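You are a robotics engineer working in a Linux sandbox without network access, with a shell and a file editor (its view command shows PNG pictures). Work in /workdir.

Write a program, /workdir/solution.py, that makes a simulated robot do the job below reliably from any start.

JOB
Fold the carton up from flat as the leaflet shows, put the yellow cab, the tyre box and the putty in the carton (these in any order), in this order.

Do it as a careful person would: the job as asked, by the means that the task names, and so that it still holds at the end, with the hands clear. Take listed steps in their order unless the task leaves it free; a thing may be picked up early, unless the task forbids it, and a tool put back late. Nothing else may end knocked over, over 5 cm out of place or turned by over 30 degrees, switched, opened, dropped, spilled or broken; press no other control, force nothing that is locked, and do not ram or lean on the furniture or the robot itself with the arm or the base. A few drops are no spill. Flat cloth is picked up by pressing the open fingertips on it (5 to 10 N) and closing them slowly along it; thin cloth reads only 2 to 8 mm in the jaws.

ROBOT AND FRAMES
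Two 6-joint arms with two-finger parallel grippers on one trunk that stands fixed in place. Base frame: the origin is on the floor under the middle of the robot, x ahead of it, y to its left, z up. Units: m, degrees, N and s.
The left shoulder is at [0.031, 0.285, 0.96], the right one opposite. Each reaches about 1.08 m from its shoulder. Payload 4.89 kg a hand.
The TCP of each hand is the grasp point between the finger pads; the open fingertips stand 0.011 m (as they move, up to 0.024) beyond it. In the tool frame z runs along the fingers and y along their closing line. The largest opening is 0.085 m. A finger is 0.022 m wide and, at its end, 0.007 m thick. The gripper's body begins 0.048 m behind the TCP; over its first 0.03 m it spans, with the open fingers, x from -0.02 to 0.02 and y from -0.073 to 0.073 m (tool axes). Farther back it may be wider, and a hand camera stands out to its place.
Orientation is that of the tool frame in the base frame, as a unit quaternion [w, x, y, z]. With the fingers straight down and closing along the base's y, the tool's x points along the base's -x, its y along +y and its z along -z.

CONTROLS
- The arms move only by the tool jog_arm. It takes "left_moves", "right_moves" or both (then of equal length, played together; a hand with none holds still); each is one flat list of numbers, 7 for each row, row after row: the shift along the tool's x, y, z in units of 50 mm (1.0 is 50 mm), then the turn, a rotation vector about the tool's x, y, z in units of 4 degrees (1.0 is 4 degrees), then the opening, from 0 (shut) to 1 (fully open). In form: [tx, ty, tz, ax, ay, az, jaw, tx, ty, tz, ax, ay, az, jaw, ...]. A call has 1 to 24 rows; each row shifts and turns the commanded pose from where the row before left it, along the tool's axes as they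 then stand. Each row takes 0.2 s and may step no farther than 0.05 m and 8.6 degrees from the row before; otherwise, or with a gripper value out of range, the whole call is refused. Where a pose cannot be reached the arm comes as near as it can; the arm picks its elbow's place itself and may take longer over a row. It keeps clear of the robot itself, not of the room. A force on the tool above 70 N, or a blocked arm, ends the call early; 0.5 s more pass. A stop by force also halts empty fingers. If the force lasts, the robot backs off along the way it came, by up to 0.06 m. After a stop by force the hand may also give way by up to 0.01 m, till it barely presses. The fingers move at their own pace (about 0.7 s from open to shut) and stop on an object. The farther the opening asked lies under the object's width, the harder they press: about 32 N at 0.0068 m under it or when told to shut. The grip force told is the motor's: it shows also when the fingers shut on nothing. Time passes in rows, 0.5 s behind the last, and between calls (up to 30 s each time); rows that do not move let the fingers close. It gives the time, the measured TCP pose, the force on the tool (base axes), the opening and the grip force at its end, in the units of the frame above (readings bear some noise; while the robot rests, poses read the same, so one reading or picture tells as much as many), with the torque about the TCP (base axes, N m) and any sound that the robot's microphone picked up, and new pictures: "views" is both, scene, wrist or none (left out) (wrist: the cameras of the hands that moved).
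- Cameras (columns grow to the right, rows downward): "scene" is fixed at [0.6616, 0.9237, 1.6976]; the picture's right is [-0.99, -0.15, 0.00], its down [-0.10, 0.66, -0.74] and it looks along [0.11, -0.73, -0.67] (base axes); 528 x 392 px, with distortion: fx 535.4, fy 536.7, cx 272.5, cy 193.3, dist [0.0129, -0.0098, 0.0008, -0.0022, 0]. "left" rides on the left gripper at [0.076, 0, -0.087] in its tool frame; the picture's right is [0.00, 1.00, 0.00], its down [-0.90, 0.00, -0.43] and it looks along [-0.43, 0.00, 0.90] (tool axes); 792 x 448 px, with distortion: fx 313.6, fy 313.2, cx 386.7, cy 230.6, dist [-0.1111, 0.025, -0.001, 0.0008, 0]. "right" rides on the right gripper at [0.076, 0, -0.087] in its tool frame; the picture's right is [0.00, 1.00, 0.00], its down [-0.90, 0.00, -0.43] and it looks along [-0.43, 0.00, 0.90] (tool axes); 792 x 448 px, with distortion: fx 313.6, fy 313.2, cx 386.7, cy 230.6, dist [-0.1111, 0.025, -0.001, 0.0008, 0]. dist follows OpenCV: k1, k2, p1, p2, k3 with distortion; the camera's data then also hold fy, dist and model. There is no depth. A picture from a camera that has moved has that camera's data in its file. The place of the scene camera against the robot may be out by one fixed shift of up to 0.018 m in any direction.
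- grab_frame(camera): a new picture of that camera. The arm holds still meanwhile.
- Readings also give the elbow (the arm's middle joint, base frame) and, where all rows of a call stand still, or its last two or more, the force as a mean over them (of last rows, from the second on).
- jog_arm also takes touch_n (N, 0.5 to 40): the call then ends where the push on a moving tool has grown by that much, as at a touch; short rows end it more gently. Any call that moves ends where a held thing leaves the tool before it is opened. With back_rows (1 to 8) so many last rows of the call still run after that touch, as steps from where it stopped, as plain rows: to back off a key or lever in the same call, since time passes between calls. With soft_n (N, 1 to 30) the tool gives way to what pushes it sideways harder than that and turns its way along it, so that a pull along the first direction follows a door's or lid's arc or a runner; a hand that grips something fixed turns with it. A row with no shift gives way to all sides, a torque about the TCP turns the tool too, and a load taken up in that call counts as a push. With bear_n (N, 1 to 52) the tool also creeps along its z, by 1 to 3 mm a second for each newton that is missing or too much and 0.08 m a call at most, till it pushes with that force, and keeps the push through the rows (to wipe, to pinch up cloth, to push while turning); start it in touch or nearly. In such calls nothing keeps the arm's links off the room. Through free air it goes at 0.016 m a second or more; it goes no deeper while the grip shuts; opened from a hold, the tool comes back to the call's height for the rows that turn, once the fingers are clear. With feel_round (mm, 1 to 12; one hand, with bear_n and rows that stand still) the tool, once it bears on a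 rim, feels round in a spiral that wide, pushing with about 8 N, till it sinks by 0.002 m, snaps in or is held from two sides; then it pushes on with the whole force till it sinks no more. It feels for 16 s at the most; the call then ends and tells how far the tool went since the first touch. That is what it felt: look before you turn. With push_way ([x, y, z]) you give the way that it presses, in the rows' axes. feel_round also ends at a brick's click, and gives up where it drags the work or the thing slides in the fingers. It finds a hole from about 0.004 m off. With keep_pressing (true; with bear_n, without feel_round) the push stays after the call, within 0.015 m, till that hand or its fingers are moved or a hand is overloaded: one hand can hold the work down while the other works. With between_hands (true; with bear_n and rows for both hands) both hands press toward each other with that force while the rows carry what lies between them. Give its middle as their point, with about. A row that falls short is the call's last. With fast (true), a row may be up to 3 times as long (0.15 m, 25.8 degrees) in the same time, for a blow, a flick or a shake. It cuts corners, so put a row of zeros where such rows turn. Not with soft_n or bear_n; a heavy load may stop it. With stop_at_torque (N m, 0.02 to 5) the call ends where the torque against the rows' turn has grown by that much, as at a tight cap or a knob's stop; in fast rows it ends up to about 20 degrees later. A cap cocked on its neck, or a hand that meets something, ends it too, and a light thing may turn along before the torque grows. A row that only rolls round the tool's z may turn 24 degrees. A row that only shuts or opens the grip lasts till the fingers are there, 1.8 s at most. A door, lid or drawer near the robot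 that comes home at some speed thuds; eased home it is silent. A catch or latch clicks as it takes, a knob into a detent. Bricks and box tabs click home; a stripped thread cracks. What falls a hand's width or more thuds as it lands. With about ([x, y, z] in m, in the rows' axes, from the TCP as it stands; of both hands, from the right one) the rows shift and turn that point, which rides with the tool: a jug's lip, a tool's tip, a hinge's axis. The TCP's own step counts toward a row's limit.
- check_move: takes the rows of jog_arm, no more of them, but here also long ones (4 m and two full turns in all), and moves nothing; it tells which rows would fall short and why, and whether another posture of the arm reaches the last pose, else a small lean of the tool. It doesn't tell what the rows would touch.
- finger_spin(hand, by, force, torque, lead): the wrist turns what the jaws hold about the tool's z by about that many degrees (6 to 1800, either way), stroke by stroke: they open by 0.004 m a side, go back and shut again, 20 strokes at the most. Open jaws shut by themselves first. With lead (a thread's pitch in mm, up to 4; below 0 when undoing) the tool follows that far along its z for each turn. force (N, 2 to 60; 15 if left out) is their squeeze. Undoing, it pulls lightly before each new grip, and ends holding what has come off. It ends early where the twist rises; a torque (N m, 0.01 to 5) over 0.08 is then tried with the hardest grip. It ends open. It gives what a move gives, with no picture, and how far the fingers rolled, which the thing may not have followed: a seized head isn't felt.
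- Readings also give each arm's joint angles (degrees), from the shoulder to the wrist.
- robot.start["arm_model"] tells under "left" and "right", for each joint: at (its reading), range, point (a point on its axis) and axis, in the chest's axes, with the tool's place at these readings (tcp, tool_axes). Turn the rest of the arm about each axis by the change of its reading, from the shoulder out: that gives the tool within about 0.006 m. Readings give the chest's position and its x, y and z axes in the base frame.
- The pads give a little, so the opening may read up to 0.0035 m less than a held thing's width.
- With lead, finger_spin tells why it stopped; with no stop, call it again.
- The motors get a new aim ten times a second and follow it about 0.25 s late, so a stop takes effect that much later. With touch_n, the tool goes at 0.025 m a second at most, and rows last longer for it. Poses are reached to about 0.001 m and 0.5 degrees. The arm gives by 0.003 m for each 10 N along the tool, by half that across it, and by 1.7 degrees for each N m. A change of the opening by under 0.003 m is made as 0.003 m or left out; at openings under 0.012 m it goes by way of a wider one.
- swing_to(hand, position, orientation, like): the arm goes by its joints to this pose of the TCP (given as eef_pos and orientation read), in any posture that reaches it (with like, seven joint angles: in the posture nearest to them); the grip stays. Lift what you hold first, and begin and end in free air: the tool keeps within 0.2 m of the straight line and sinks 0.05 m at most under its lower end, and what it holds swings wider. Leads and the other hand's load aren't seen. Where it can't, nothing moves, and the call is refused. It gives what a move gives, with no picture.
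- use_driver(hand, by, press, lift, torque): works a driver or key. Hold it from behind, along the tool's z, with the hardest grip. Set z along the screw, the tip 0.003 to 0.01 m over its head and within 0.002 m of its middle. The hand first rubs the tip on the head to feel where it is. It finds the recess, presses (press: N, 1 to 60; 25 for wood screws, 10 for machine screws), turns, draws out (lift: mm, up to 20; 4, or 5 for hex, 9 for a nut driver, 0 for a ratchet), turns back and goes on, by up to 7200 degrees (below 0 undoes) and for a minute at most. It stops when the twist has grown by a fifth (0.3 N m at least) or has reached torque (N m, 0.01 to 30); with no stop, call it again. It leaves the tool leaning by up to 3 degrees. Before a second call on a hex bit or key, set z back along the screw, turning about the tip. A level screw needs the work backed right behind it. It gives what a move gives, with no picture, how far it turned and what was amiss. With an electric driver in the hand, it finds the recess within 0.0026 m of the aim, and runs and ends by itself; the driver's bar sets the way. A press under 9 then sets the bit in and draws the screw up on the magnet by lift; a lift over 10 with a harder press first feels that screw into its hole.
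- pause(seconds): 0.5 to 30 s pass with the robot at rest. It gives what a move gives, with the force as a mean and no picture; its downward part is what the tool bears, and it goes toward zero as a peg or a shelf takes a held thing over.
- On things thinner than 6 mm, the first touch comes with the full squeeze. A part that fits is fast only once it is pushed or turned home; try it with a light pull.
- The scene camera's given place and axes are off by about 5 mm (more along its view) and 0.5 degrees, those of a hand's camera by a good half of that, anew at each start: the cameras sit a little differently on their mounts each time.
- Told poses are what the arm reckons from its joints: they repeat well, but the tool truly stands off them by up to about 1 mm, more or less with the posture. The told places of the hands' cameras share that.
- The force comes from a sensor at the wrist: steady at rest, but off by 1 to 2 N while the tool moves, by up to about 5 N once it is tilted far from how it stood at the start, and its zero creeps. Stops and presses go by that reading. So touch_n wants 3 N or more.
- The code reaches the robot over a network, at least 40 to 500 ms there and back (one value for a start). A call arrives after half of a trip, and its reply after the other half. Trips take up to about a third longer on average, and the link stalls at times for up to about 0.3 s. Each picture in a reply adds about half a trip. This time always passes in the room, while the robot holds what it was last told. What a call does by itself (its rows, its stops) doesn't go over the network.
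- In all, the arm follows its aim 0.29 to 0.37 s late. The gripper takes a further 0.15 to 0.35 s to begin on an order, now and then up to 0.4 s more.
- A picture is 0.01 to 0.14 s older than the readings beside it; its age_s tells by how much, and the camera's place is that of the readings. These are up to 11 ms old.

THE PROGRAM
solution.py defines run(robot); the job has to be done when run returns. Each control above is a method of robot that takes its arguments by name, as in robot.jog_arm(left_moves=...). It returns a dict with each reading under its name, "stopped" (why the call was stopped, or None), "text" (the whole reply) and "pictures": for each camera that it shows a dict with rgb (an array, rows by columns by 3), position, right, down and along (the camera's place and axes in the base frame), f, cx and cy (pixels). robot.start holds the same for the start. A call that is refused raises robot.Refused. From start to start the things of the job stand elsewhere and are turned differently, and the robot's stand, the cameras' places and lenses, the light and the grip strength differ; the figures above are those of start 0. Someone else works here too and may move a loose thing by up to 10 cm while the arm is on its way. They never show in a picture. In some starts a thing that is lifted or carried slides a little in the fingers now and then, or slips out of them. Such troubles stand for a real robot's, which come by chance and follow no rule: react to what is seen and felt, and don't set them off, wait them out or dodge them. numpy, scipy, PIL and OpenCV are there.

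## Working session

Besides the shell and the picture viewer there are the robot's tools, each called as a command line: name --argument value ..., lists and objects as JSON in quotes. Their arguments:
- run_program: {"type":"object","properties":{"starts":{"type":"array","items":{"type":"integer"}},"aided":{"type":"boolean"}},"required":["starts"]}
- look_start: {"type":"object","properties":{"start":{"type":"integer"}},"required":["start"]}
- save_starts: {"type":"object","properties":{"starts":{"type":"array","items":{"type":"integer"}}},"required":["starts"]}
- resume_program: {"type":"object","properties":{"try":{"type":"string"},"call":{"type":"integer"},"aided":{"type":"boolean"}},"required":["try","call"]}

Start 0 reads:
clock: 0.0
left_eef_pos: [0.6527, 0.1575, 1.0271]
left_orientation: [0.0, 0.0, 1.0, 0.0]
left_ft_force: [0.0, 0.0, 0.0]
left_ft_torque: [0.0, 0.0, 0.0]
left_grip_width: 0.0851
left_gripper_force: 0.0
left_joint angles: [11.9, 21.0, 0.0, 82.0, 102.9, 90.0, 11.9]
left_elbow: [0.207, 0.3821, 1.3571]
right_eef_pos: [0.5288, -0.2812, 1.0243]
right_orientation: [0.0, 0.001, 1.0, 0.0]
right_ft_force: [0.0, 0.0, 0.0]
right_ft_torque: [0.0, 0.0, 0.0]
right_grip_width: 0.0851
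right_gripper_force: 0.1
right_joint angles: [0.6, -0.5, 0.0, 108.1, 107.7, 90.0, 0.7]
right_elbow: [0.0561, -0.413, 1.3849]
chest position: [-0.0001, 0.0, 0.96]
chest axes: [[1.0, 0.0, 0.0], [0.0, 1.0, 0.0], [0.0, 0.0, 1.0]]
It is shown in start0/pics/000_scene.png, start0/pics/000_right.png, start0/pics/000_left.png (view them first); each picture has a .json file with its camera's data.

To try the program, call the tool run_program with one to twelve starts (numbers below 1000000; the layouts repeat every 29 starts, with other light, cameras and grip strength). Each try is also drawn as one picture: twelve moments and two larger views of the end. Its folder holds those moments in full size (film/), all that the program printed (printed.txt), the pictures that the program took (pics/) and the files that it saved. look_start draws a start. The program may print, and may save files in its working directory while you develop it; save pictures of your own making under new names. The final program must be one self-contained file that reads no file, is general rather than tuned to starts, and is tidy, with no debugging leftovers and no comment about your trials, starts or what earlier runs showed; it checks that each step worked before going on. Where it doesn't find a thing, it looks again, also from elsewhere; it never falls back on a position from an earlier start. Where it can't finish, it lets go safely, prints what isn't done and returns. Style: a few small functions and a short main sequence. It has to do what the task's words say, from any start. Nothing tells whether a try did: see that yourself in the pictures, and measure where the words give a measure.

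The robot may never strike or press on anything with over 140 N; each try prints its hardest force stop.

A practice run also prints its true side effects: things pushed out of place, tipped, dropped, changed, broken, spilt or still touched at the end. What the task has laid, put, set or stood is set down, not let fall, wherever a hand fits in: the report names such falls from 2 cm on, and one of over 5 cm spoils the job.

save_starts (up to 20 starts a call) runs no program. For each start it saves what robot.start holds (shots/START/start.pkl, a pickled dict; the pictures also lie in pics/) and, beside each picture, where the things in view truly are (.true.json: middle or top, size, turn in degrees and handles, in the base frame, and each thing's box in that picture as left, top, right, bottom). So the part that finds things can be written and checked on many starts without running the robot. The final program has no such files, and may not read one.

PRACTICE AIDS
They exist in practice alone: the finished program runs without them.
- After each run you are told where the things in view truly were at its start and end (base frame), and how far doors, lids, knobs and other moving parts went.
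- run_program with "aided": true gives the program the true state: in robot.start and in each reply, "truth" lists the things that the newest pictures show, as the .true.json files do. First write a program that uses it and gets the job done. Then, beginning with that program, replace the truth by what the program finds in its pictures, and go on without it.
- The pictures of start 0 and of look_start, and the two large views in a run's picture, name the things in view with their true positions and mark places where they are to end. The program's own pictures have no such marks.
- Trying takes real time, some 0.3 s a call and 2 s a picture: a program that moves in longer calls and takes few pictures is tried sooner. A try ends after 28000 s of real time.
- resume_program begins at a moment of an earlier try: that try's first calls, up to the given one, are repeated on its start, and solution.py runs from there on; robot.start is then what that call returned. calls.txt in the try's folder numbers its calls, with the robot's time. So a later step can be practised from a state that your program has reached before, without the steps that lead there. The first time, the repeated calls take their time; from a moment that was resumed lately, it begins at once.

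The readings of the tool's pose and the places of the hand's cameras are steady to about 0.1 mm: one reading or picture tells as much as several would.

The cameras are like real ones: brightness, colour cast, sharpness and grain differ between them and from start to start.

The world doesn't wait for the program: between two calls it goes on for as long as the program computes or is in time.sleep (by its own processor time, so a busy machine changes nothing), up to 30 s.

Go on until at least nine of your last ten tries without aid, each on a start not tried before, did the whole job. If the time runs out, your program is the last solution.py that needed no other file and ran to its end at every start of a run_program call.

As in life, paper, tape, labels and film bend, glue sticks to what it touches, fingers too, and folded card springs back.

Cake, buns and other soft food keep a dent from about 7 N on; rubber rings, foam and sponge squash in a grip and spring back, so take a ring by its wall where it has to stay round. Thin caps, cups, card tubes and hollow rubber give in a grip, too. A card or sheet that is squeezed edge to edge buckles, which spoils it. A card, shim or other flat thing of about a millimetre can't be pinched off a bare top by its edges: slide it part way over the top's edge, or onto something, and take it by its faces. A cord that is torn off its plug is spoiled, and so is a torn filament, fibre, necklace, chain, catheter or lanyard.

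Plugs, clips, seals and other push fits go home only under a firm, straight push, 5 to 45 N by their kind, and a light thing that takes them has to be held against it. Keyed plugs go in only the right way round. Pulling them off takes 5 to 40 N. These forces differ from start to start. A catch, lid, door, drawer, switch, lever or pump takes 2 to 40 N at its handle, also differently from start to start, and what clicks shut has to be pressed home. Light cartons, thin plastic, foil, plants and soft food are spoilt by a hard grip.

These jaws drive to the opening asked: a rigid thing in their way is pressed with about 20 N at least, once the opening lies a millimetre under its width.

```bash
cd /workdir; ls -laR . | head -60; cat start0/pics/*.json
```

```text
.:
total 16
drwxr-xr-x  4 agent agent 4096 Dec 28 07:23 .
drwxr-xr-x 22 root  root  4096 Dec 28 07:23 ..
drwxr-xr-x  2 agent agent 4096 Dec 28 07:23 pics
drwxr-xr-x  3 agent agent 4096 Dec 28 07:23 start0

./pics:
total 8
drwxr-xr-x 2 agent agent 4096 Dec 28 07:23 .
drwxr-xr-x 4 agent agent 4096 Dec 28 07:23 ..

./start0:
total 12
drwxr-xr-x 3 agent agent 4096 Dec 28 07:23 .
drwxr-xr-x 4 agent agent 4096 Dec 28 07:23 ..
drwxr-xr-x 2 agent agent 4096 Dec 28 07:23 pics

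./start0/pics:
total 1208
drwxr-xr-x 2 agent agent   4096 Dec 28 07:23 .
drwxr-xr-x 3 agent agent   4096 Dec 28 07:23 ..
-rw-r--r-- 1 agent agent    272 Jan  1  1970 000_left.json
-rw-r--r-- 1 agent agent 478067 Jan  1  1970 000_left.png
-rw-r--r-- 1 agent agent    273 Jan  1  1970 000_right.json
-rw-r--r-- 1 agent agent 400094 Jan  1  1970 000_right.png
-rw-r--r-- 1 agent agent    278 Jan  1  1970 000_scene.json
-rw-r--r-- 1 agent agent 332217 Jan  1  1970 000_scene.png
{"position": [0.576, 0.1581, 1.1129], "right": [0.0008, 1.0, 0.0003], "down": [0.9025, -0.0009, 0.4306], "along": [0.4306, -0.0001, -0.9025], "f": 313.6, "cx": 386.7, "cy": 230.6, "fy": 313.2, "dist": [-0.1111, 0.025, -0.001, 0.0008, 0], "model": "radial", "age_s": 0.069}{"position": [0.4533, -0.281, 1.1112], "right": [0.0026, 1.0, 0.0004], "down": [0.9024, -0.0025, 0.4309], "along": [0.4309, -0.0008, -0.9024], "f": 313.6, "cx": 386.7, "cy": 230.6, "fy": 313.2, "dist": [-0.1111, 0.025, -0.001, 0.0008, 0], "model": "radial", "age_s": 0.065}{"position": [0.6616, 0.9237, 1.6976], "right": [-0.9889, -0.1484, 0.0], "down": [-0.0997, 0.6643, -0.7408], "along": [0.1099, -0.7326, -0.6717], "f": 535.4, "cx": 272.5, "cy": 193.3, "fy": 536.7, "dist": [0.0129, -0.0098, 0.0008, -0.0022, 0], "model": "radial", "age_s": 0.077}
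```

View /workdir/start0/pics/000_scene.png

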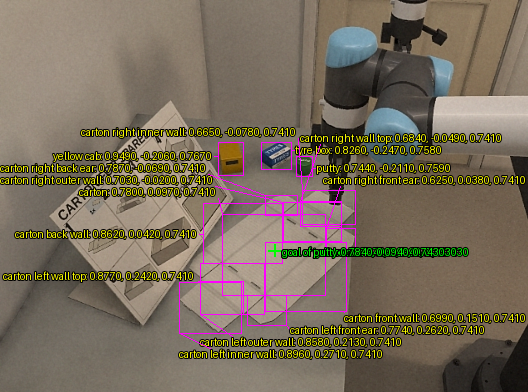

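View /workdir/start0/pics/000_right.png

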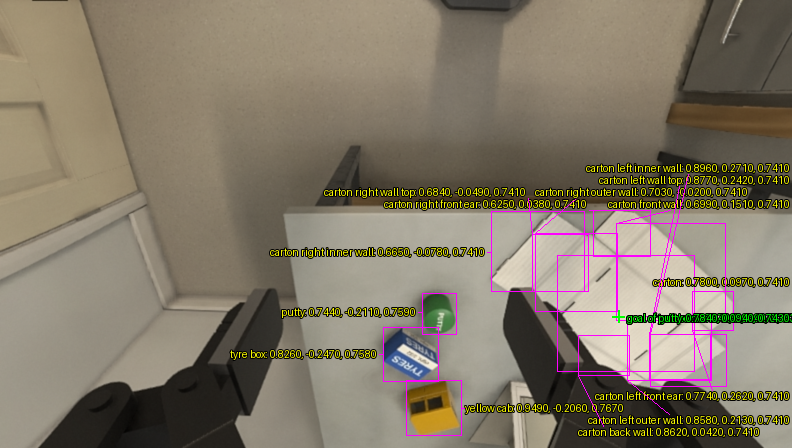

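View /workdir/start0/pics/000_left.png

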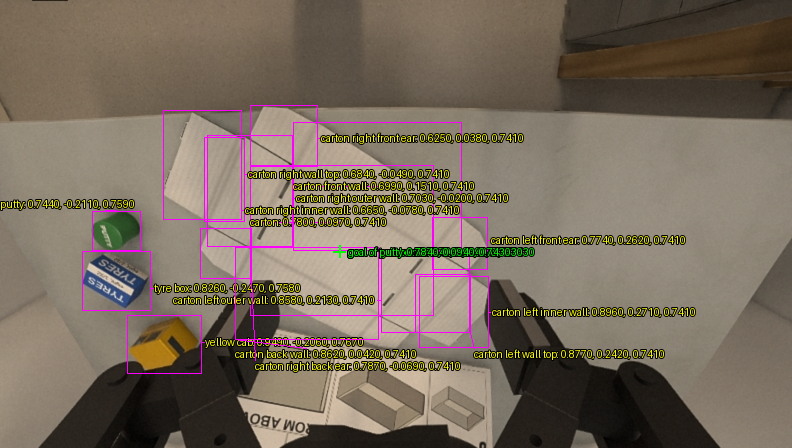

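save_starts --starts '[0,1,2,3,4,5,6,7,8,9,10,11,12,13,14,15,16,17,18,19]'

```text
shots/0: start.pkl, pics/000_scene.true.json, pics/000_right.true.json, pics/000_left.true.json
shots/1: start.pkl, pics/000_scene.true.json, pics/000_right.true.json, pics/000_left.true.json
shots/2: start.pkl, pics/000_scene.true.json, pics/000_right.true.json, pics/000_left.true.json
shots/3: start.pkl, pics/000_scene.true.json, pics/000_right.true.json, pics/000_left.true.json
shots/4: start.pkl, pics/000_scene.true.json, pics/000_right.true.json, pics/000_left.true.json
shots/5: start.pkl, pics/000_scene.true.json, pics/000_right.true.json, pics/000_left.true.json
shots/6: start.pkl, pics/000_scene.true.json, pics/000_right.true.json, pics/000_left.true.json
shots/7: start.pkl, pics/000_scene.true.json, pics/000_right.true.json, pics/000_left.true.json
shots/8: start.pkl, pics/000_scene.true.json, pics/000_right.true.json, pics/000_left.true.json
shots/9: start.pkl, pics/000_scene.true.json, pics/000_right.true.json, pics/000_left.true.json
shots/10: start.pkl, pics/000_scene.true.json, pics/000_right.true.json, pics/000_left.true.json
shots/11: start.pkl, pics/000_scene.true.json, pics/000_right.true.json, pics/000_left.true.json
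shots/12: start.pkl, pics/000_scene.true.json, pics/000_right.true.json, pics/000_left.true.json
shots/13: start.pkl, pics/000_scene.true.json, pics/000_right.true.json, pics/000_left.true.json
shots/14: start.pkl, pics/000_scene.true.json, pics/000_right.true.json, pics/000_left.true.json
shots/15: start.pkl, pics/000_scene.true.json, pics/000_right.true.json, pics/000_left.true.json
shots/16: start.pkl, pics/000_scene.true.json, pics/000_right.true.json, pics/000_left.true.json
shots/17: start.pkl, pics/000_scene.true.json, pics/000_right.true.json, pics/000_left.true.json
shots/18: start.pkl, pics/000_scene.true.json, pics/000_right.true.json, pics/000_left.true.json
shots/19: start.pkl, pics/000_scene.true.json, pics/000_right.true.json, pics/000_left.true.json
```

```bash
cd /workdir; ls -R shots | head -40; nproc; free -g; python3 -c "import cv2, scipy, numpy; print(cv2.__version__, scipy.__version__, numpy.__version__)"; pip list 2>/dev/null | head -50
```

```text
shots:
0
1
10
11
12
13
14
15
16
17
18
19
2
3
4
5
6
7
8
9

shots/0:
pics
start.pkl

shots/0/pics:
000_left.json
000_left.png
000_left.true.json
000_right.json
000_right.png
000_right.true.json
000_scene.json
000_scene.png
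000_scene.true.json

shots/1:
pics
start.pkl
2
               total        used        free      shared  buff/cache   available
Mem:               3           0           3           0           0           3
Swap:              0           0           0
4.12.0 1.16.1 2.3.5
```

```bash
cd /workdir; python3 -m json.tool shots/0/pics/000_left.true.json | tr -d ' \n' | sed 's/},/},\n/g'; echo; python3 -c "
import pickle
s=pickle.load(open('shots/0/start.pkl','rb'))
for k,v in s.items():
    if k=='pictures':
        for c,p in v.items(): print(c,{a:(b if a!='rgb' else b.shape) for a,b in p.items()})
    else: print(k,':',v)
"
```

```text
{"time_s":0.0,"things":[{"name":"carton","centre":[0.78,0.097,0.741],"size":[0.216,0.133,0.003],"yaw":-124.0,"tilt":0,"foot_top_z":[0.74,0.743],"box":[250,165,433,315]},
{"name":"yellowcab","centre":[0.949,-0.206,0.767],"size":[0.075,0.058,0.054],"yaw":110.0,"tilt":0,"foot_top_z":[0.74,0.794],"box":[127,315,201,373]},
{"name":"cartoninside","top":[0.784,0.094,0.743],"size":[0.172,0.106],"yaw":-124.0},
{"name":"tyrebox","centre":[0.826,-0.247,0.758],"size":[0.07,0.046,0.036],"yaw":-129.0,"tilt":0,"foot_top_z":[0.74,0.776],"box":[82,251,150,310]},
{"name":"putty","centre":[0.744,-0.211,0.759],"size":[0.044,0.044,0.038],"yaw":-3.0,"tilt":0,"foot_top_z":[0.74,0.778],"box":[92,211,140,250]},
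{"name":"cartonfrontwall","centre":[0.699,0.151,0.741],"moves":"turns","axis":[0.55,0.83,0.0],"pivot":[0.725,0.133,0.741],"now":0.0,"shut_open":[90.0,0.0],"box":[293,122,461,250]},
{"name":"cartonrightfrontear","centre":[0.625,0.038,0.741],"handles":[[0.615,0.015,0.741]],"moves":"turns","axis":[-0.83,0.55,0.0],"pivot":[0.64,0.064,0.741],"now":0.0,"shut_open":[90.0,0.0],"box":[250,105,317,166]},
{"name":"cartonleftfrontear","centre":[0.774,0.262,0.741],"handles":[[0.791,0.281,0.741]],"moves":"turns","axis":[0.83,-0.55,0.0],"pivot":[0.756,0.239,0.741],"now":0.0,"shut_open":[90.0,0.0],"box":[432,217,487,269]},
{"name":"cartonrightouterwall","centre":[0.703,-0.02,0.741],"moves":"turns","axis":[-0.83,0.55,0.0],"pivot":[0.721,0.006,0.741],"now":0.0,"shut_open":[90.0,0.0],"box":[207,135,292,246]},
{"name":"cartonrightwalltop","centre":[0.684,-0.049,0.741],"moves":"turns","axis":[-0.83,0.55,0.0],"pivot":[0.686,-0.046,0.741],"now":0.0,"shut_open":[90.0,0.0],"box":[204,137,244,221]},
{"name":"cartonleftouterwall","centre":[0.858,0.213,0.741],"moves":"turns","axis":[0.83,-0.55,0.0],"pivot":[0.84,0.187,0.741],"now":0.0,"shut_open":[90.0,0.0],"box":[381,251,469,332]},
{"name":"cartonrightinnerwall","centre":[0.665,-0.078,0.741],"handles":[[0.652,-0.097,0.741]],"moves":"turns","axis":[-0.83,0.55,0.0],"pivot":[0.682,-0.052,0.741],"now":0.0,"shut_open":[90.0,0.0],"box":[163,110,241,219]},
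{"name":"cartonbackwall","centre":[0.862,0.042,0.741],"moves":"turns","axis":[-0.55,-0.83,0.0],"pivot":[0.836,0.06,0.741],"now":0.0,"shut_open":[90.0,0.0],"box":[235,247,378,339]},
{"name":"cartonleftwalltop","centre":[0.877,0.242,0.741],"moves":"turns","axis":[0.83,-0.55,0.0],"pivot":[0.875,0.239,0.741],"now":0.0,"shut_open":[90.0,0.0],"box":[415,274,470,332]},
{"name":"cartonrightbackear","centre":[0.787,-0.069,0.741],"handles":[[0.77,-0.087,0.741]],"moves":"turns","axis":[-0.83,0.55,0.0],"pivot":[0.805,-0.045,0.741],"now":0.0,"shut_open":[90.0,0.0],"box":[200,228,251,278]},
{"name":"cartonleftinnerwall","centre":[0.896,0.271,0.741],"handles":[[0.909,0.29,0.741]],"moves":"turns","axis":[0.83,-0.55,0.0],"pivot":[0.879,0.245,0.741],"now":0.0,"shut_open":[90.0,0.0],"box":[419,276,488,347]}]}
stopped : None
text : clock: 0.0
left_eef_pos: [0.6527, 0.1575, 1.0271]
left_orientation: [0.0, 0.0, 1.0, 0.0]
left_ft_force: [0.0, 0.0, 0.0]
left_ft_torque: [0.0, 0.0, 0.0]
left_grip_width: 0.0851
left_gripper_force: 0.0
left_joint angles: [11.9, 21.0, 0.0, 82.0, 102.9, 90.0, 11.9]
left_elbow: [0.207, 0.3821, 1.3571]
right_eef_pos: [0.5288, -0.2812, 1.0243]
right_orientation: [0.0, 0.001, 1.0, 0.0]
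right_ft_force: [0.0, 0.0, 0.0]
right_ft_torque: [0.0, 0.0, 0.0]
right_grip_width: 0.0851
right_gripper_force: 0.1
right_joint angles: [0.6, -0.5, 0.0, 108.1, 107.7, 90.0, 0.7]
right_elbow: [0.0561, -0.413, 1.3849]
chest position: [-0.0001, 0.0, 0.96]
chest axes: [[1.0, 0.0, 0.0], [0.0, 1.0, 0.0], [0.0, 0.0, 1.0]]
clock : 0.0
left_eef_pos : [0.6527, 0.1575, 1.0271]
left_orientation : [0.0, 0.0, 1.0, 0.0]
left_ft_force : [0.0, 0.0, 0.0]
left_ft_torque : [0.0, 0.0, 0.0]
left_grip_width : 0.0851
left_gripper_force : 0.0
left_joint angles : [11.9, 21.0, 0.0, 82.0, 102.9, 90.0, 11.9]
left_elbow : [0.207, 0.3821, 1.3571]
right_eef_pos : [0.5288, -0.2812, 1.0243]
right_orientation : [0.0, 0.001, 1.0, 0.0]
right_ft_force : [0.0, 0.0, 0.0]
right_ft_torque : [0.0, 0.0, 0.0]
right_grip_width : 0.0851
right_gripper_force : 0.1
right_joint angles : [0.6, -0.5, 0.0, 108.1, 107.7, 90.0, 0.7]
right_elbow : [0.0561, -0.413, 1.3849]
chest position : [-0.0001, 0.0, 0.96]
chest axes : [[1.0, 0.0, 0.0], [0.0, 1.0, 0.0], [0.0, 0.0, 1.0]]
scene {'position': array([0.6616, 0.9237, 1.6976]), 'right': array([-0.9889, -0.1484,  0.    ]), 'down': array([-0.0997,  0.6643, -0.7408]), 'along': array([ 0.1099, -0.7326, -0.6717]), 'f': 535.4, 'cx': 272.5, 'cy': 193.3, 'fy': 536.7, 'dist': array([ 0.0129, -0.0098,  0.0008, -0.0022,  0.    ]), 'model': 'radial', 'age_s': 0.077, 'rgb': (392, 528, 3)}
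right {'position': array([ 0.4533, -0.281 ,  1.1112]), 'right': array([2.6e-03, 1.0e+00, 4.0e-04]), 'down': array([ 0.9024, -0.0025,  0.4309]), 'along': array([ 4.309e-01, -8.000e-04, -9.024e-01]), 'f': 313.6, 'cx': 386.7, 'cy': 230.6, 'fy': 313.2, 'dist': array([-0.1111,  0.025 , -0.001 ,  0.0008,  0.    ]), 'model': 'radial', 'age_s': 0.065, 'rgb': (448, 792, 3)}
left {'position': array([0.576 , 0.1581, 1.1129]), 'right': array([8.e-04, 1.e+00, 3.e-04]), 'down': array([ 9.025e-01, -9.000e-04,  4.306e-01]), 'along': array([ 4.306e-01, -1.000e-04, -9.025e-01]), 'f': 313.6, 'cx': 386.7, 'cy': 230.6, 'fy': 313.2, 'dist': array([-0.1111,  0.025 , -0.001 ,  0.0008,  0.    ]), 'model': 'radial', 'age_s': 0.069, 'rgb': (448, 792, 3)}
arm_model : {'left': {'at': [11.94, 20.96, 0.0, 81.95, 102.91, 89.98, 11.94], 'range': [[-170.0, 170.0], [-95.0, 112.0], [0.0, 0.0], [2.0, 164.0], [-66.0, 273.0], [-170.0, 170.0], [-175.0, 175.0]], 'point': [[0.06, 0.42, 0.0], [0.0314, 0.285, 0.0], [0.0314, 0.285, 0.0], [0.2073, 0.3817, 0.3969], [0.5811, 0.3026, 0.3092], [0.5549, 0.1784, 0.3092], [0.6527, 0.1576, 0.2092]], 'axis': [[0.0, 0.0, -1.0], [0.2069, 0.9784, 0.0], [0.0, 0.0, 0.0], [0.2069, 0.9784, 0.0], [-0.2069, -0.9784, 0.0], [0.9784, -0.2069, -0.0001], [0.0002, 0.0003, 1.0]], 'slides': [False, False, False, False, False, False, False], 'tcp': [0.6526, 0.1576, 0.0672], 'tool_axes': [[-1.0, 0.0, 0.0002], [0.0, 1.0, -0.0003], [-0.0002, -0.0003, -1.0]]}, 'right': {'at': [0.57, -0.5, 0.0, 108.13, 107.66, 89.99, 0.67], 'range': [[-170.0, 170.0], [-95.0, 112.0], [0.0, 0.0], [2.0, 164.0], [-66.0, 273.0], [-170.0, 170.0], [-175.0, 175.0]], 'point': [[0.06, -0.42, 0.0], [0.0586, -0.282, 0.0], [0.0586, -0.282, 0.0], [0.0563, -0.413, 0.425], [0.4298, -0.4093, 0.3063], [0.4286, -0.2823, 0.3063], [0.5286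, -0.2813, 0.2063]], 'axis': [[0.0, 0.0, 1.0], [-0.0099, 1.0, 0.0], [0.0, 0.0, 0.0], [-0.0099, 1.0, 0.0], [0.0099, -1.0, 0.0], [-1.0, -0.0099, -0.0004], [0.0004, 0.0002, -1.0]], 'slides': [False, False, False, False, False, False, False], 'tcp': [0.5287, -0.2813, 0.0643], 'tool_axes': [[-1.0, 0.0017, -0.0004], [0.0017, 1.0, 0.0002], [0.0004, 0.0002, -1.0]]}}
```

View /workdir/shots/0/pics/000_left.png

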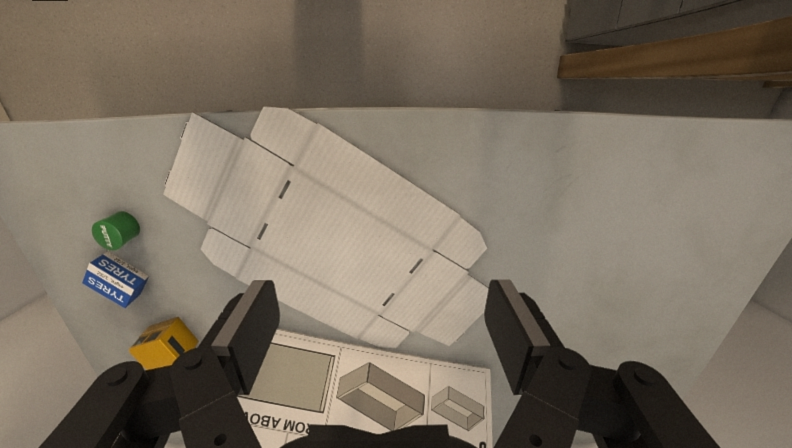

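View /workdir/shots/0/pics/000_scene.png

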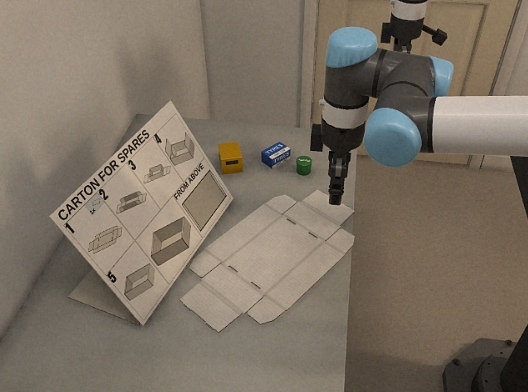

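save_starts --starts '[20,21,22,23,24,25,26,27,28]'

```text
shots/20: start.pkl, pics/000_scene.true.json, pics/000_right.true.json, pics/000_left.true.json
shots/21: start.pkl, pics/000_scene.true.json, pics/000_right.true.json, pics/000_left.true.json
shots/22: start.pkl, pics/000_scene.true.json, pics/000_right.true.json, pics/000_left.true.json
shots/23: start.pkl, pics/000_scene.true.json, pics/000_right.true.json, pics/000_left.true.json
shots/24: start.pkl, pics/000_scene.true.json, pics/000_right.true.json, pics/000_left.true.json
shots/25: start.pkl, pics/000_scene.true.json, pics/000_right.true.json, pics/000_left.true.json
shots/26: start.pkl, pics/000_scene.true.json, pics/000_right.true.json, pics/000_left.true.json
shots/27: start.pkl, pics/000_scene.true.json, pics/000_right.true.json, pics/000_left.true.json
shots/28: start.pkl, pics/000_scene.true.json, pics/000_right.true.json, pics/000_left.true.json
```

```bash
cd /workdir; mkdir -p work; cat > work/sheet.py <<'E'
import cv2, numpy as np, sys
def sheet(files, cols, out, scale=1.0, labels=None):
    ims=[]
    for i,f in enumerate(files):
        im=cv2.imread(f) if isinstance(f,str) else f
        im=cv2.resize(im,None,fx=scale,fy=scale,interpolation=cv2.INTER_AREA if scale<1 else cv2.INTER_CUBIC)
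        cv2.putText(im,str(labels[i] if labels else i),(5,20),0,0.6,(0,0,255),2)
        ims.append(im)
    h=max(i.shape[0] for i in ims); w=max(i.shape[1] for i in ims)
    rows=(len(ims)+cols-1)//cols
    S=np.zeros((rows*h,cols*w,3),np.uint8)
    for i,im in enumerate(ims):
        r,c=divmod(i,cols); S[r*h:r*h+im.shape[0],c*w:c*w+im.shape[1]]=im
    cv2.imwrite(out,S)
E
cd work; python3 -c "
from sheet import *
sheet(['../shots/%d/pics/000_scene.png'%i for i in range(15)],4,'s1.png',0.9)
sheet(['../shots/%d/pics/000_scene.png'%i for i in range(15,29)],4,'s2.png',0.9,list(range(15,29)))
"
cd ..; python3 - <<'E'
import json,pickle
for s in range(29):
    T={}
    for c in ['scene','left','right']:
        for t in json.load(open(f'shots/{s}/pics/000_{c}.true.json'))['things']: T[t['name']]=t
    st=pickle.load(open(f'shots/{s}/start.pkl','rb'))
    print(s,'L',st['left_eef_pos'],'R',st['right_eef_pos'],'chest',st['chest position'])
    for n in T:
        if 'size' in T[n] and n!='carton inside': print('   ',n,T[n]['centre'],T[n]['size'],T[n]['yaw'])
E
```

```text
0 L [0.6527, 0.1575, 1.0271] R [0.5288, -0.2812, 1.0243] chest [-0.0001, 0.0, 0.96]
    carton [0.78, 0.097, 0.741] [0.216, 0.133, 0.003] -124.0
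    yellow cab [0.949, -0.206, 0.767] [0.075, 0.058, 0.054] 110.0
    tyre box [0.826, -0.247, 0.758] [0.07, 0.046, 0.036] -129.0
    putty [0.744, -0.211, 0.759] [0.044, 0.044, 0.038] -3.0
1 L [0.5199, 0.2091, 1.065] R [0.5252, -0.1949, 1.0533] chest [-0.0, 0.0001, 0.96]
    carton [0.844, 0.222, 0.741] [0.216, 0.133, 0.003] 98.0
    yellow cab [0.814, -0.088, 0.767] [0.075, 0.058, 0.054] 102.0
    tyre box [0.926, -0.092, 0.758] [0.07, 0.046, 0.036] 35.0
    putty [0.846, -0.253, 0.759] [0.044, 0.044, 0.038] 77.0
2 L [0.6104, 0.2558, 1.0715] R [0.5263, -0.1925, 0.9852] chest [0.0, -0.0, 0.96]
    carton [0.759, 0.156, 0.741] [0.216, 0.133, 0.003] 79.0
    yellow cab [0.876, -0.11, 0.767] [0.075, 0.058, 0.054] -139.0
    tyre box [0.744, -0.165, 0.758] [0.07, 0.046, 0.036] -150.0
    putty [0.954, 0.006, 0.759] [0.044, 0.044, 0.038] 22.0
3 L [0.5454, 0.1291, 1.07] R [0.6033, -0.2952, 1.0254] chest [-0.0001, 0.0001, 0.9598]
    carton [0.801, 0.067, 0.741] [0.216, 0.133, 0.003] 107.0
    yellow cab [0.911, -0.25, 0.767] [0.075, 0.058, 0.054] -10.0
    tyre box [0.796, -0.278, 0.758] [0.07, 0.046, 0.036] 152.0
    putty [0.691, -0.154, 0.759] [0.044, 0.044, 0.038] 59.0
4 L [0.6925, 0.3874, 0.9843] R [0.5417, -0.1448, 1.0482] chest [0.0, 0.0001, 0.9601]
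    carton [0.82, 0.245, 0.741] [0.216, 0.133, 0.003] 89.0
    yellow cab [0.728, -0.129, 0.767] [0.075, 0.058, 0.054] -164.0
    tyre box [0.889, -0.238, 0.758] [0.07, 0.046, 0.036] 102.0
    putty [0.917, -0.113, 0.759] [0.044, 0.044, 0.038] -115.0
5 L [0.588, 0.2317, 1.0614] R [0.5797, -0.1527, 0.9989] chest [0.0001, -0.0001, 0.9598]
    carton [0.842, 0.216, 0.741] [0.216, 0.133, 0.003] -100.0
    yellow cab [0.918, -0.053, 0.767] [0.075, 0.058, 0.054] 9.0
    tyre box [0.76, -0.239, 0.758] [0.07, 0.046, 0.036] 106.0
    putty [0.805, -0.109, 0.759] [0.044, 0.044, 0.038] -52.0
6 L [0.6209, 0.2238, 0.9764] R [0.6663, -0.3126, 1.0706] chest [-0.0002, 0.0, 0.9601]
    carton [0.815, 0.246, 0.741] [0.216, 0.133, 0.003] -89.0
    yellow cab [0.864, -0.082, 0.767] [0.075, 0.058, 0.054] -116.0
    tyre box [0.733, -0.31, 0.758] [0.07, 0.046, 0.036] -69.0
    putty [0.667, -0.211, 0.759] [0.044, 0.044, 0.038] -73.0
7 L [0.6482, 0.2713, 1.0354] R [0.5785, -0.2375, 1.0063] chest [0.0001, -0.0, 0.9599]
    carton [0.789, 0.251, 0.741] [0.216, 0.133, 0.003] -85.0
    yellow cab [0.797, -0.221, 0.767] [0.075, 0.058, 0.054] 151.0
    tyre box [0.871, -0.069, 0.758] [0.07, 0.046, 0.036] 143.0
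    putty [0.765, -0.088, 0.759] [0.044, 0.044, 0.038] -48.0
8 L [0.6524, 0.3143, 1.0153] R [0.624, -0.2787, 1.0088] chest [0.0001, 0.0001, 0.9601]
    carton [0.798, 0.28, 0.741] [0.216, 0.133, 0.003] 73.0
    yellow cab [0.824, -0.274, 0.767] [0.075, 0.058, 0.054] -52.0
    tyre box [0.714, -0.079, 0.758] [0.07, 0.046, 0.036] -79.0
    putty [0.871, -0.112, 0.759] [0.044, 0.044, 0.038] -132.0
9 L [0.5312, 0.1789, 1.0669] R [0.5644, -0.3779, 0.9922] chest [0.0002, 0.0, 0.96]
    carton [0.761, 0.04, 0.741] [0.216, 0.133, 0.003] -85.0
    yellow cab [0.935, -0.376, 0.767] [0.075, 0.058, 0.054] 93.0
    tyre box [0.698, -0.318, 0.758] [0.07, 0.046, 0.036] -69.0
    putty [0.895, -0.157, 0.759] [0.044, 0.044, 0.038] 13.0
10 L [0.6768, 0.2261, 1.0293] R [0.6954, -0.3188, 1.046] chest [0.0001, -0.0, 0.9601]
    carton [0.814, 0.167, 0.741] [0.216, 0.133, 0.003] 94.0
    yellow cab [1.016, 0.0, 0.767] [0.075, 0.058, 0.054] 86.0
    tyre box [0.879, -0.135, 0.758] [0.07, 0.046, 0.036] -117.0
    putty [0.992, -0.267, 0.759] [0.044, 0.044, 0.038] -104.0
11 L [0.5236, 0.2004, 1.0692] R [0.5414, -0.2697, 0.9792] chest [-0.0001, 0.0, 0.9601]
    carton [0.787, 0.194, 0.741] [0.216, 0.133, 0.003] 101.0
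    yellow cab [0.894, -0.122, 0.767] [0.075, 0.058, 0.054] -179.0
    tyre box [0.748, -0.191, 0.758] [0.07, 0.046, 0.036] 2.0
    putty [0.897, -0.281, 0.759] [0.044, 0.044, 0.038] 80.0
12 L [0.5955, 0.3027, 1.0454] R [0.5494, -0.1109, 1.0525] chest [-0.0001, 0.0, 0.96]
    carton [0.772, 0.31, 0.741] [0.216, 0.133, 0.003] 42.0
    yellow cab [0.786, -0.036, 0.767] [0.075, 0.058, 0.054] 54.0
    tyre box [0.92, -0.025, 0.758] [0.07, 0.046, 0.036] 53.0
    putty [0.794, -0.225, 0.759] [0.044, 0.044, 0.038] 25.0
13 L [0.6906, 0.3306, 1.0142] R [0.6021, -0.1702, 0.9863] chest [0.0001, 0.0001, 0.9601]
    carton [0.845, 0.254, 0.741] [0.216, 0.133, 0.003] -105.0
    yellow cab [0.694, -0.066, 0.767] [0.075, 0.058, 0.054] 64.0
    tyre box [0.843, -0.15, 0.758] [0.07, 0.046, 0.036] -21.0
    putty [1.031, -0.228, 0.759] [0.044, 0.044, 0.038] -155.0
14 L [0.6445, 0.3654, 1.0821] R [0.6609, -0.2555, 1.0125] chest [0.0001, -0.0, 0.9602]
    carton [0.759, 0.231, 0.741] [0.216, 0.133, 0.003] 110.0
    yellow cab [0.972, -0.029, 0.767] [0.075, 0.058, 0.054] 155.0
    tyre box [0.877, -0.224, 0.758] [0.07, 0.046, 0.036] 172.0
    putty [0.701, -0.058, 0.759] [0.044, 0.044, 0.038] -68.0
15 L [0.5, 0.2531, 1.0497] R [0.6234, -0.2598, 1.022] chest [-0.0001, 0.0001, 0.96]
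    carton [0.831, 0.168, 0.741] [0.216, 0.133, 0.003] -81.0
    yellow cab [0.874, -0.211, 0.767] [0.075, 0.058, 0.054] 139.0
    tyre box [0.719, -0.142, 0.758] [0.07, 0.046, 0.036] -95.0
    putty [0.732, -0.263, 0.759] [0.044, 0.044, 0.038] -36.0
16 L [0.6253, 0.2644, 1.0181] R [0.717, -0.2991, 1.0129] chest [-0.0001, -0.0, 0.9601]
    carton [0.765, 0.216, 0.741] [0.216, 0.133, 0.003] -76.0
    yellow cab [0.727, -0.145, 0.767] [0.075, 0.058, 0.054] 170.0
    tyre box [0.907, -0.134, 0.758] [0.07, 0.046, 0.036] -156.0
    putty [0.811, -0.235, 0.759] [0.044, 0.044, 0.038] 174.0
17 L [0.5339, 0.2882, 1.0043] R [0.705, -0.3018, 0.9726] chest [-0.0001, -0.0001, 0.9601]
    carton [0.754, 0.265, 0.741] [0.216, 0.133, 0.003] 56.0
    yellow cab [0.79, -0.059, 0.767] [0.075, 0.058, 0.054] 178.0
    tyre box [0.871, -0.174, 0.758] [0.07, 0.046, 0.036] -34.0
    putty [0.693, -0.16, 0.759] [0.044, 0.044, 0.038] 65.0
18 L [0.6277, 0.3253, 0.9826] R [0.6463, -0.2358, 1.0284] chest [-0.0001, -0.0, 0.9598]
    carton [0.802, 0.216, 0.741] [0.216, 0.133, 0.003] -48.0
    yellow cab [0.81, -0.122, 0.767] [0.075, 0.058, 0.054] 111.0
    tyre box [0.707, -0.142, 0.758] [0.07, 0.046, 0.036] 133.0
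    putty [0.952, -0.198, 0.759] [0.044, 0.044, 0.038] -84.0
19 L [0.6363, 0.2778, 1.0671] R [0.6927, -0.2944, 1.0317] chest [-0.0, -0.0002, 0.96]
    carton [0.81, 0.254, 0.741] [0.216, 0.133, 0.003] -86.0
    yellow cab [0.905, -0.11, 0.767] [0.075, 0.058, 0.054] 117.0
    tyre box [0.77, -0.162, 0.758] [0.07, 0.046, 0.036] 107.0
    putty [0.686, -0.22, 0.759] [0.044, 0.044, 0.038] -18.0
20 L [0.5975, 0.1854, 1.0228] R [0.6664, -0.3482, 1.0577] chest [-0.0001, 0.0, 0.9601]
    carton [0.843, 0.128, 0.741] [0.216, 0.133, 0.003] 56.0
    yellow cab [0.867, -0.356, 0.767] [0.075, 0.058, 0.054] -118.0
    tyre box [0.888, -0.173, 0.758] [0.07, 0.046, 0.036] -178.0
    putty [0.734, -0.331, 0.759] [0.044, 0.044, 0.038] 16.0
21 L [0.5066, 0.3098, 1.0472] R [0.7309, -0.3235, 0.9764] chest [-0.0, 0.0001, 0.9601]
    carton [0.829, 0.248, 0.741] [0.216, 0.133, 0.003] 72.0
    yellow cab [0.858, -0.248, 0.767] [0.075, 0.058, 0.054] 104.0
    tyre box [0.816, -0.144, 0.758] [0.07, 0.046, 0.036] 119.0
    putty [1.031, -0.099, 0.759] [0.044, 0.044, 0.038] 6.0
22 L [0.5754, 0.246, 0.9988] R [0.599, -0.1769, 1.0007] chest [0.0002, -0.0, 0.96]
    carton [0.827, 0.233, 0.741] [0.216, 0.133, 0.003] -114.0
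    yellow cab [0.947, -0.025, 0.767] [0.075, 0.058, 0.054] 165.0
    tyre box [1.017, -0.137, 0.758] [0.07, 0.046, 0.036] -20.0
    putty [0.726, -0.087, 0.759] [0.044, 0.044, 0.038] 126.0
23 L [0.531, 0.1806, 1.0436] R [0.6416, -0.3471, 0.9888] chest [0.0001, -0.0001, 0.96]
    carton [0.817, 0.064, 0.741] [0.216, 0.133, 0.003] 107.0
    yellow cab [0.852, -0.287, 0.767] [0.075, 0.058, 0.054] -104.0
    tyre box [1.049, -0.207, 0.758] [0.07, 0.046, 0.036] -146.0
    putty [0.958, -0.216, 0.759] [0.044, 0.044, 0.038] 52.0
24 L [0.5473, 0.3374, 1.0397] R [0.5645, -0.2098, 1.0404] chest [-0.0001, 0.0, 0.96]
    carton [0.855, 0.319, 0.741] [0.216, 0.133, 0.003] -74.0
    yellow cab [0.758, -0.21, 0.767] [0.075, 0.058, 0.054] 153.0
    tyre box [0.956, -0.187, 0.758] [0.07, 0.046, 0.036] -163.0
    putty [0.79, 0.091, 0.759] [0.044, 0.044, 0.038] -167.0
25 L [0.5329, 0.173, 1.0521] R [0.7106, -0.3401, 0.9988] chest [-0.0002, 0.0001, 0.9599]
    carton [0.86, 0.104, 0.741] [0.216, 0.133, 0.003] 86.0
    yellow cab [0.951, -0.204, 0.767] [0.075, 0.058, 0.054] -4.0
    tyre box [0.712, -0.215, 0.758] [0.07, 0.046, 0.036] 69.0
    putty [0.73, -0.109, 0.759] [0.044, 0.044, 0.038] -161.0
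26 L [0.6395, 0.2429, 1.0341] R [0.7004, -0.3355, 1.0087] chest [0.0, -0.0001, 0.96]
    carton [0.759, 0.213, 0.741] [0.216, 0.133, 0.003] -104.0
    yellow cab [0.949, -0.148, 0.767] [0.075, 0.058, 0.054] 54.0
    tyre box [0.645, -0.186, 0.758] [0.07, 0.046, 0.036] 82.0
    putty [0.819, -0.229, 0.759] [0.044, 0.044, 0.038] -85.0
27 L [0.6591, 0.2295, 1.0385] R [0.53, -0.3018, 1.02] chest [-0.0001, -0.0001, 0.9599]
    carton [0.832, 0.144, 0.741] [0.216, 0.133, 0.003] 62.0
    yellow cab [0.972, -0.18, 0.767] [0.075, 0.058, 0.054] -48.0
    tyre box [0.841, -0.142, 0.758] [0.07, 0.046, 0.036] 63.0
    putty [0.933, -0.299, 0.759] [0.044, 0.044, 0.038] 105.0
28 L [0.6112, 0.4153, 1.0276] R [0.5311, -0.1788, 1.017] chest [-0.0001, -0.0001, 0.96]
    carton [0.864, 0.237, 0.741] [0.216, 0.133, 0.003] 78.0
    yellow cab [0.601, 0.102, 0.767] [0.075, 0.058, 0.054] 83.0
    tyre box [0.688, -0.162, 0.758] [0.07, 0.046, 0.036] -132.0
    putty [0.657, 0.014, 0.759] [0.044, 0.044, 0.038] 161.0
```

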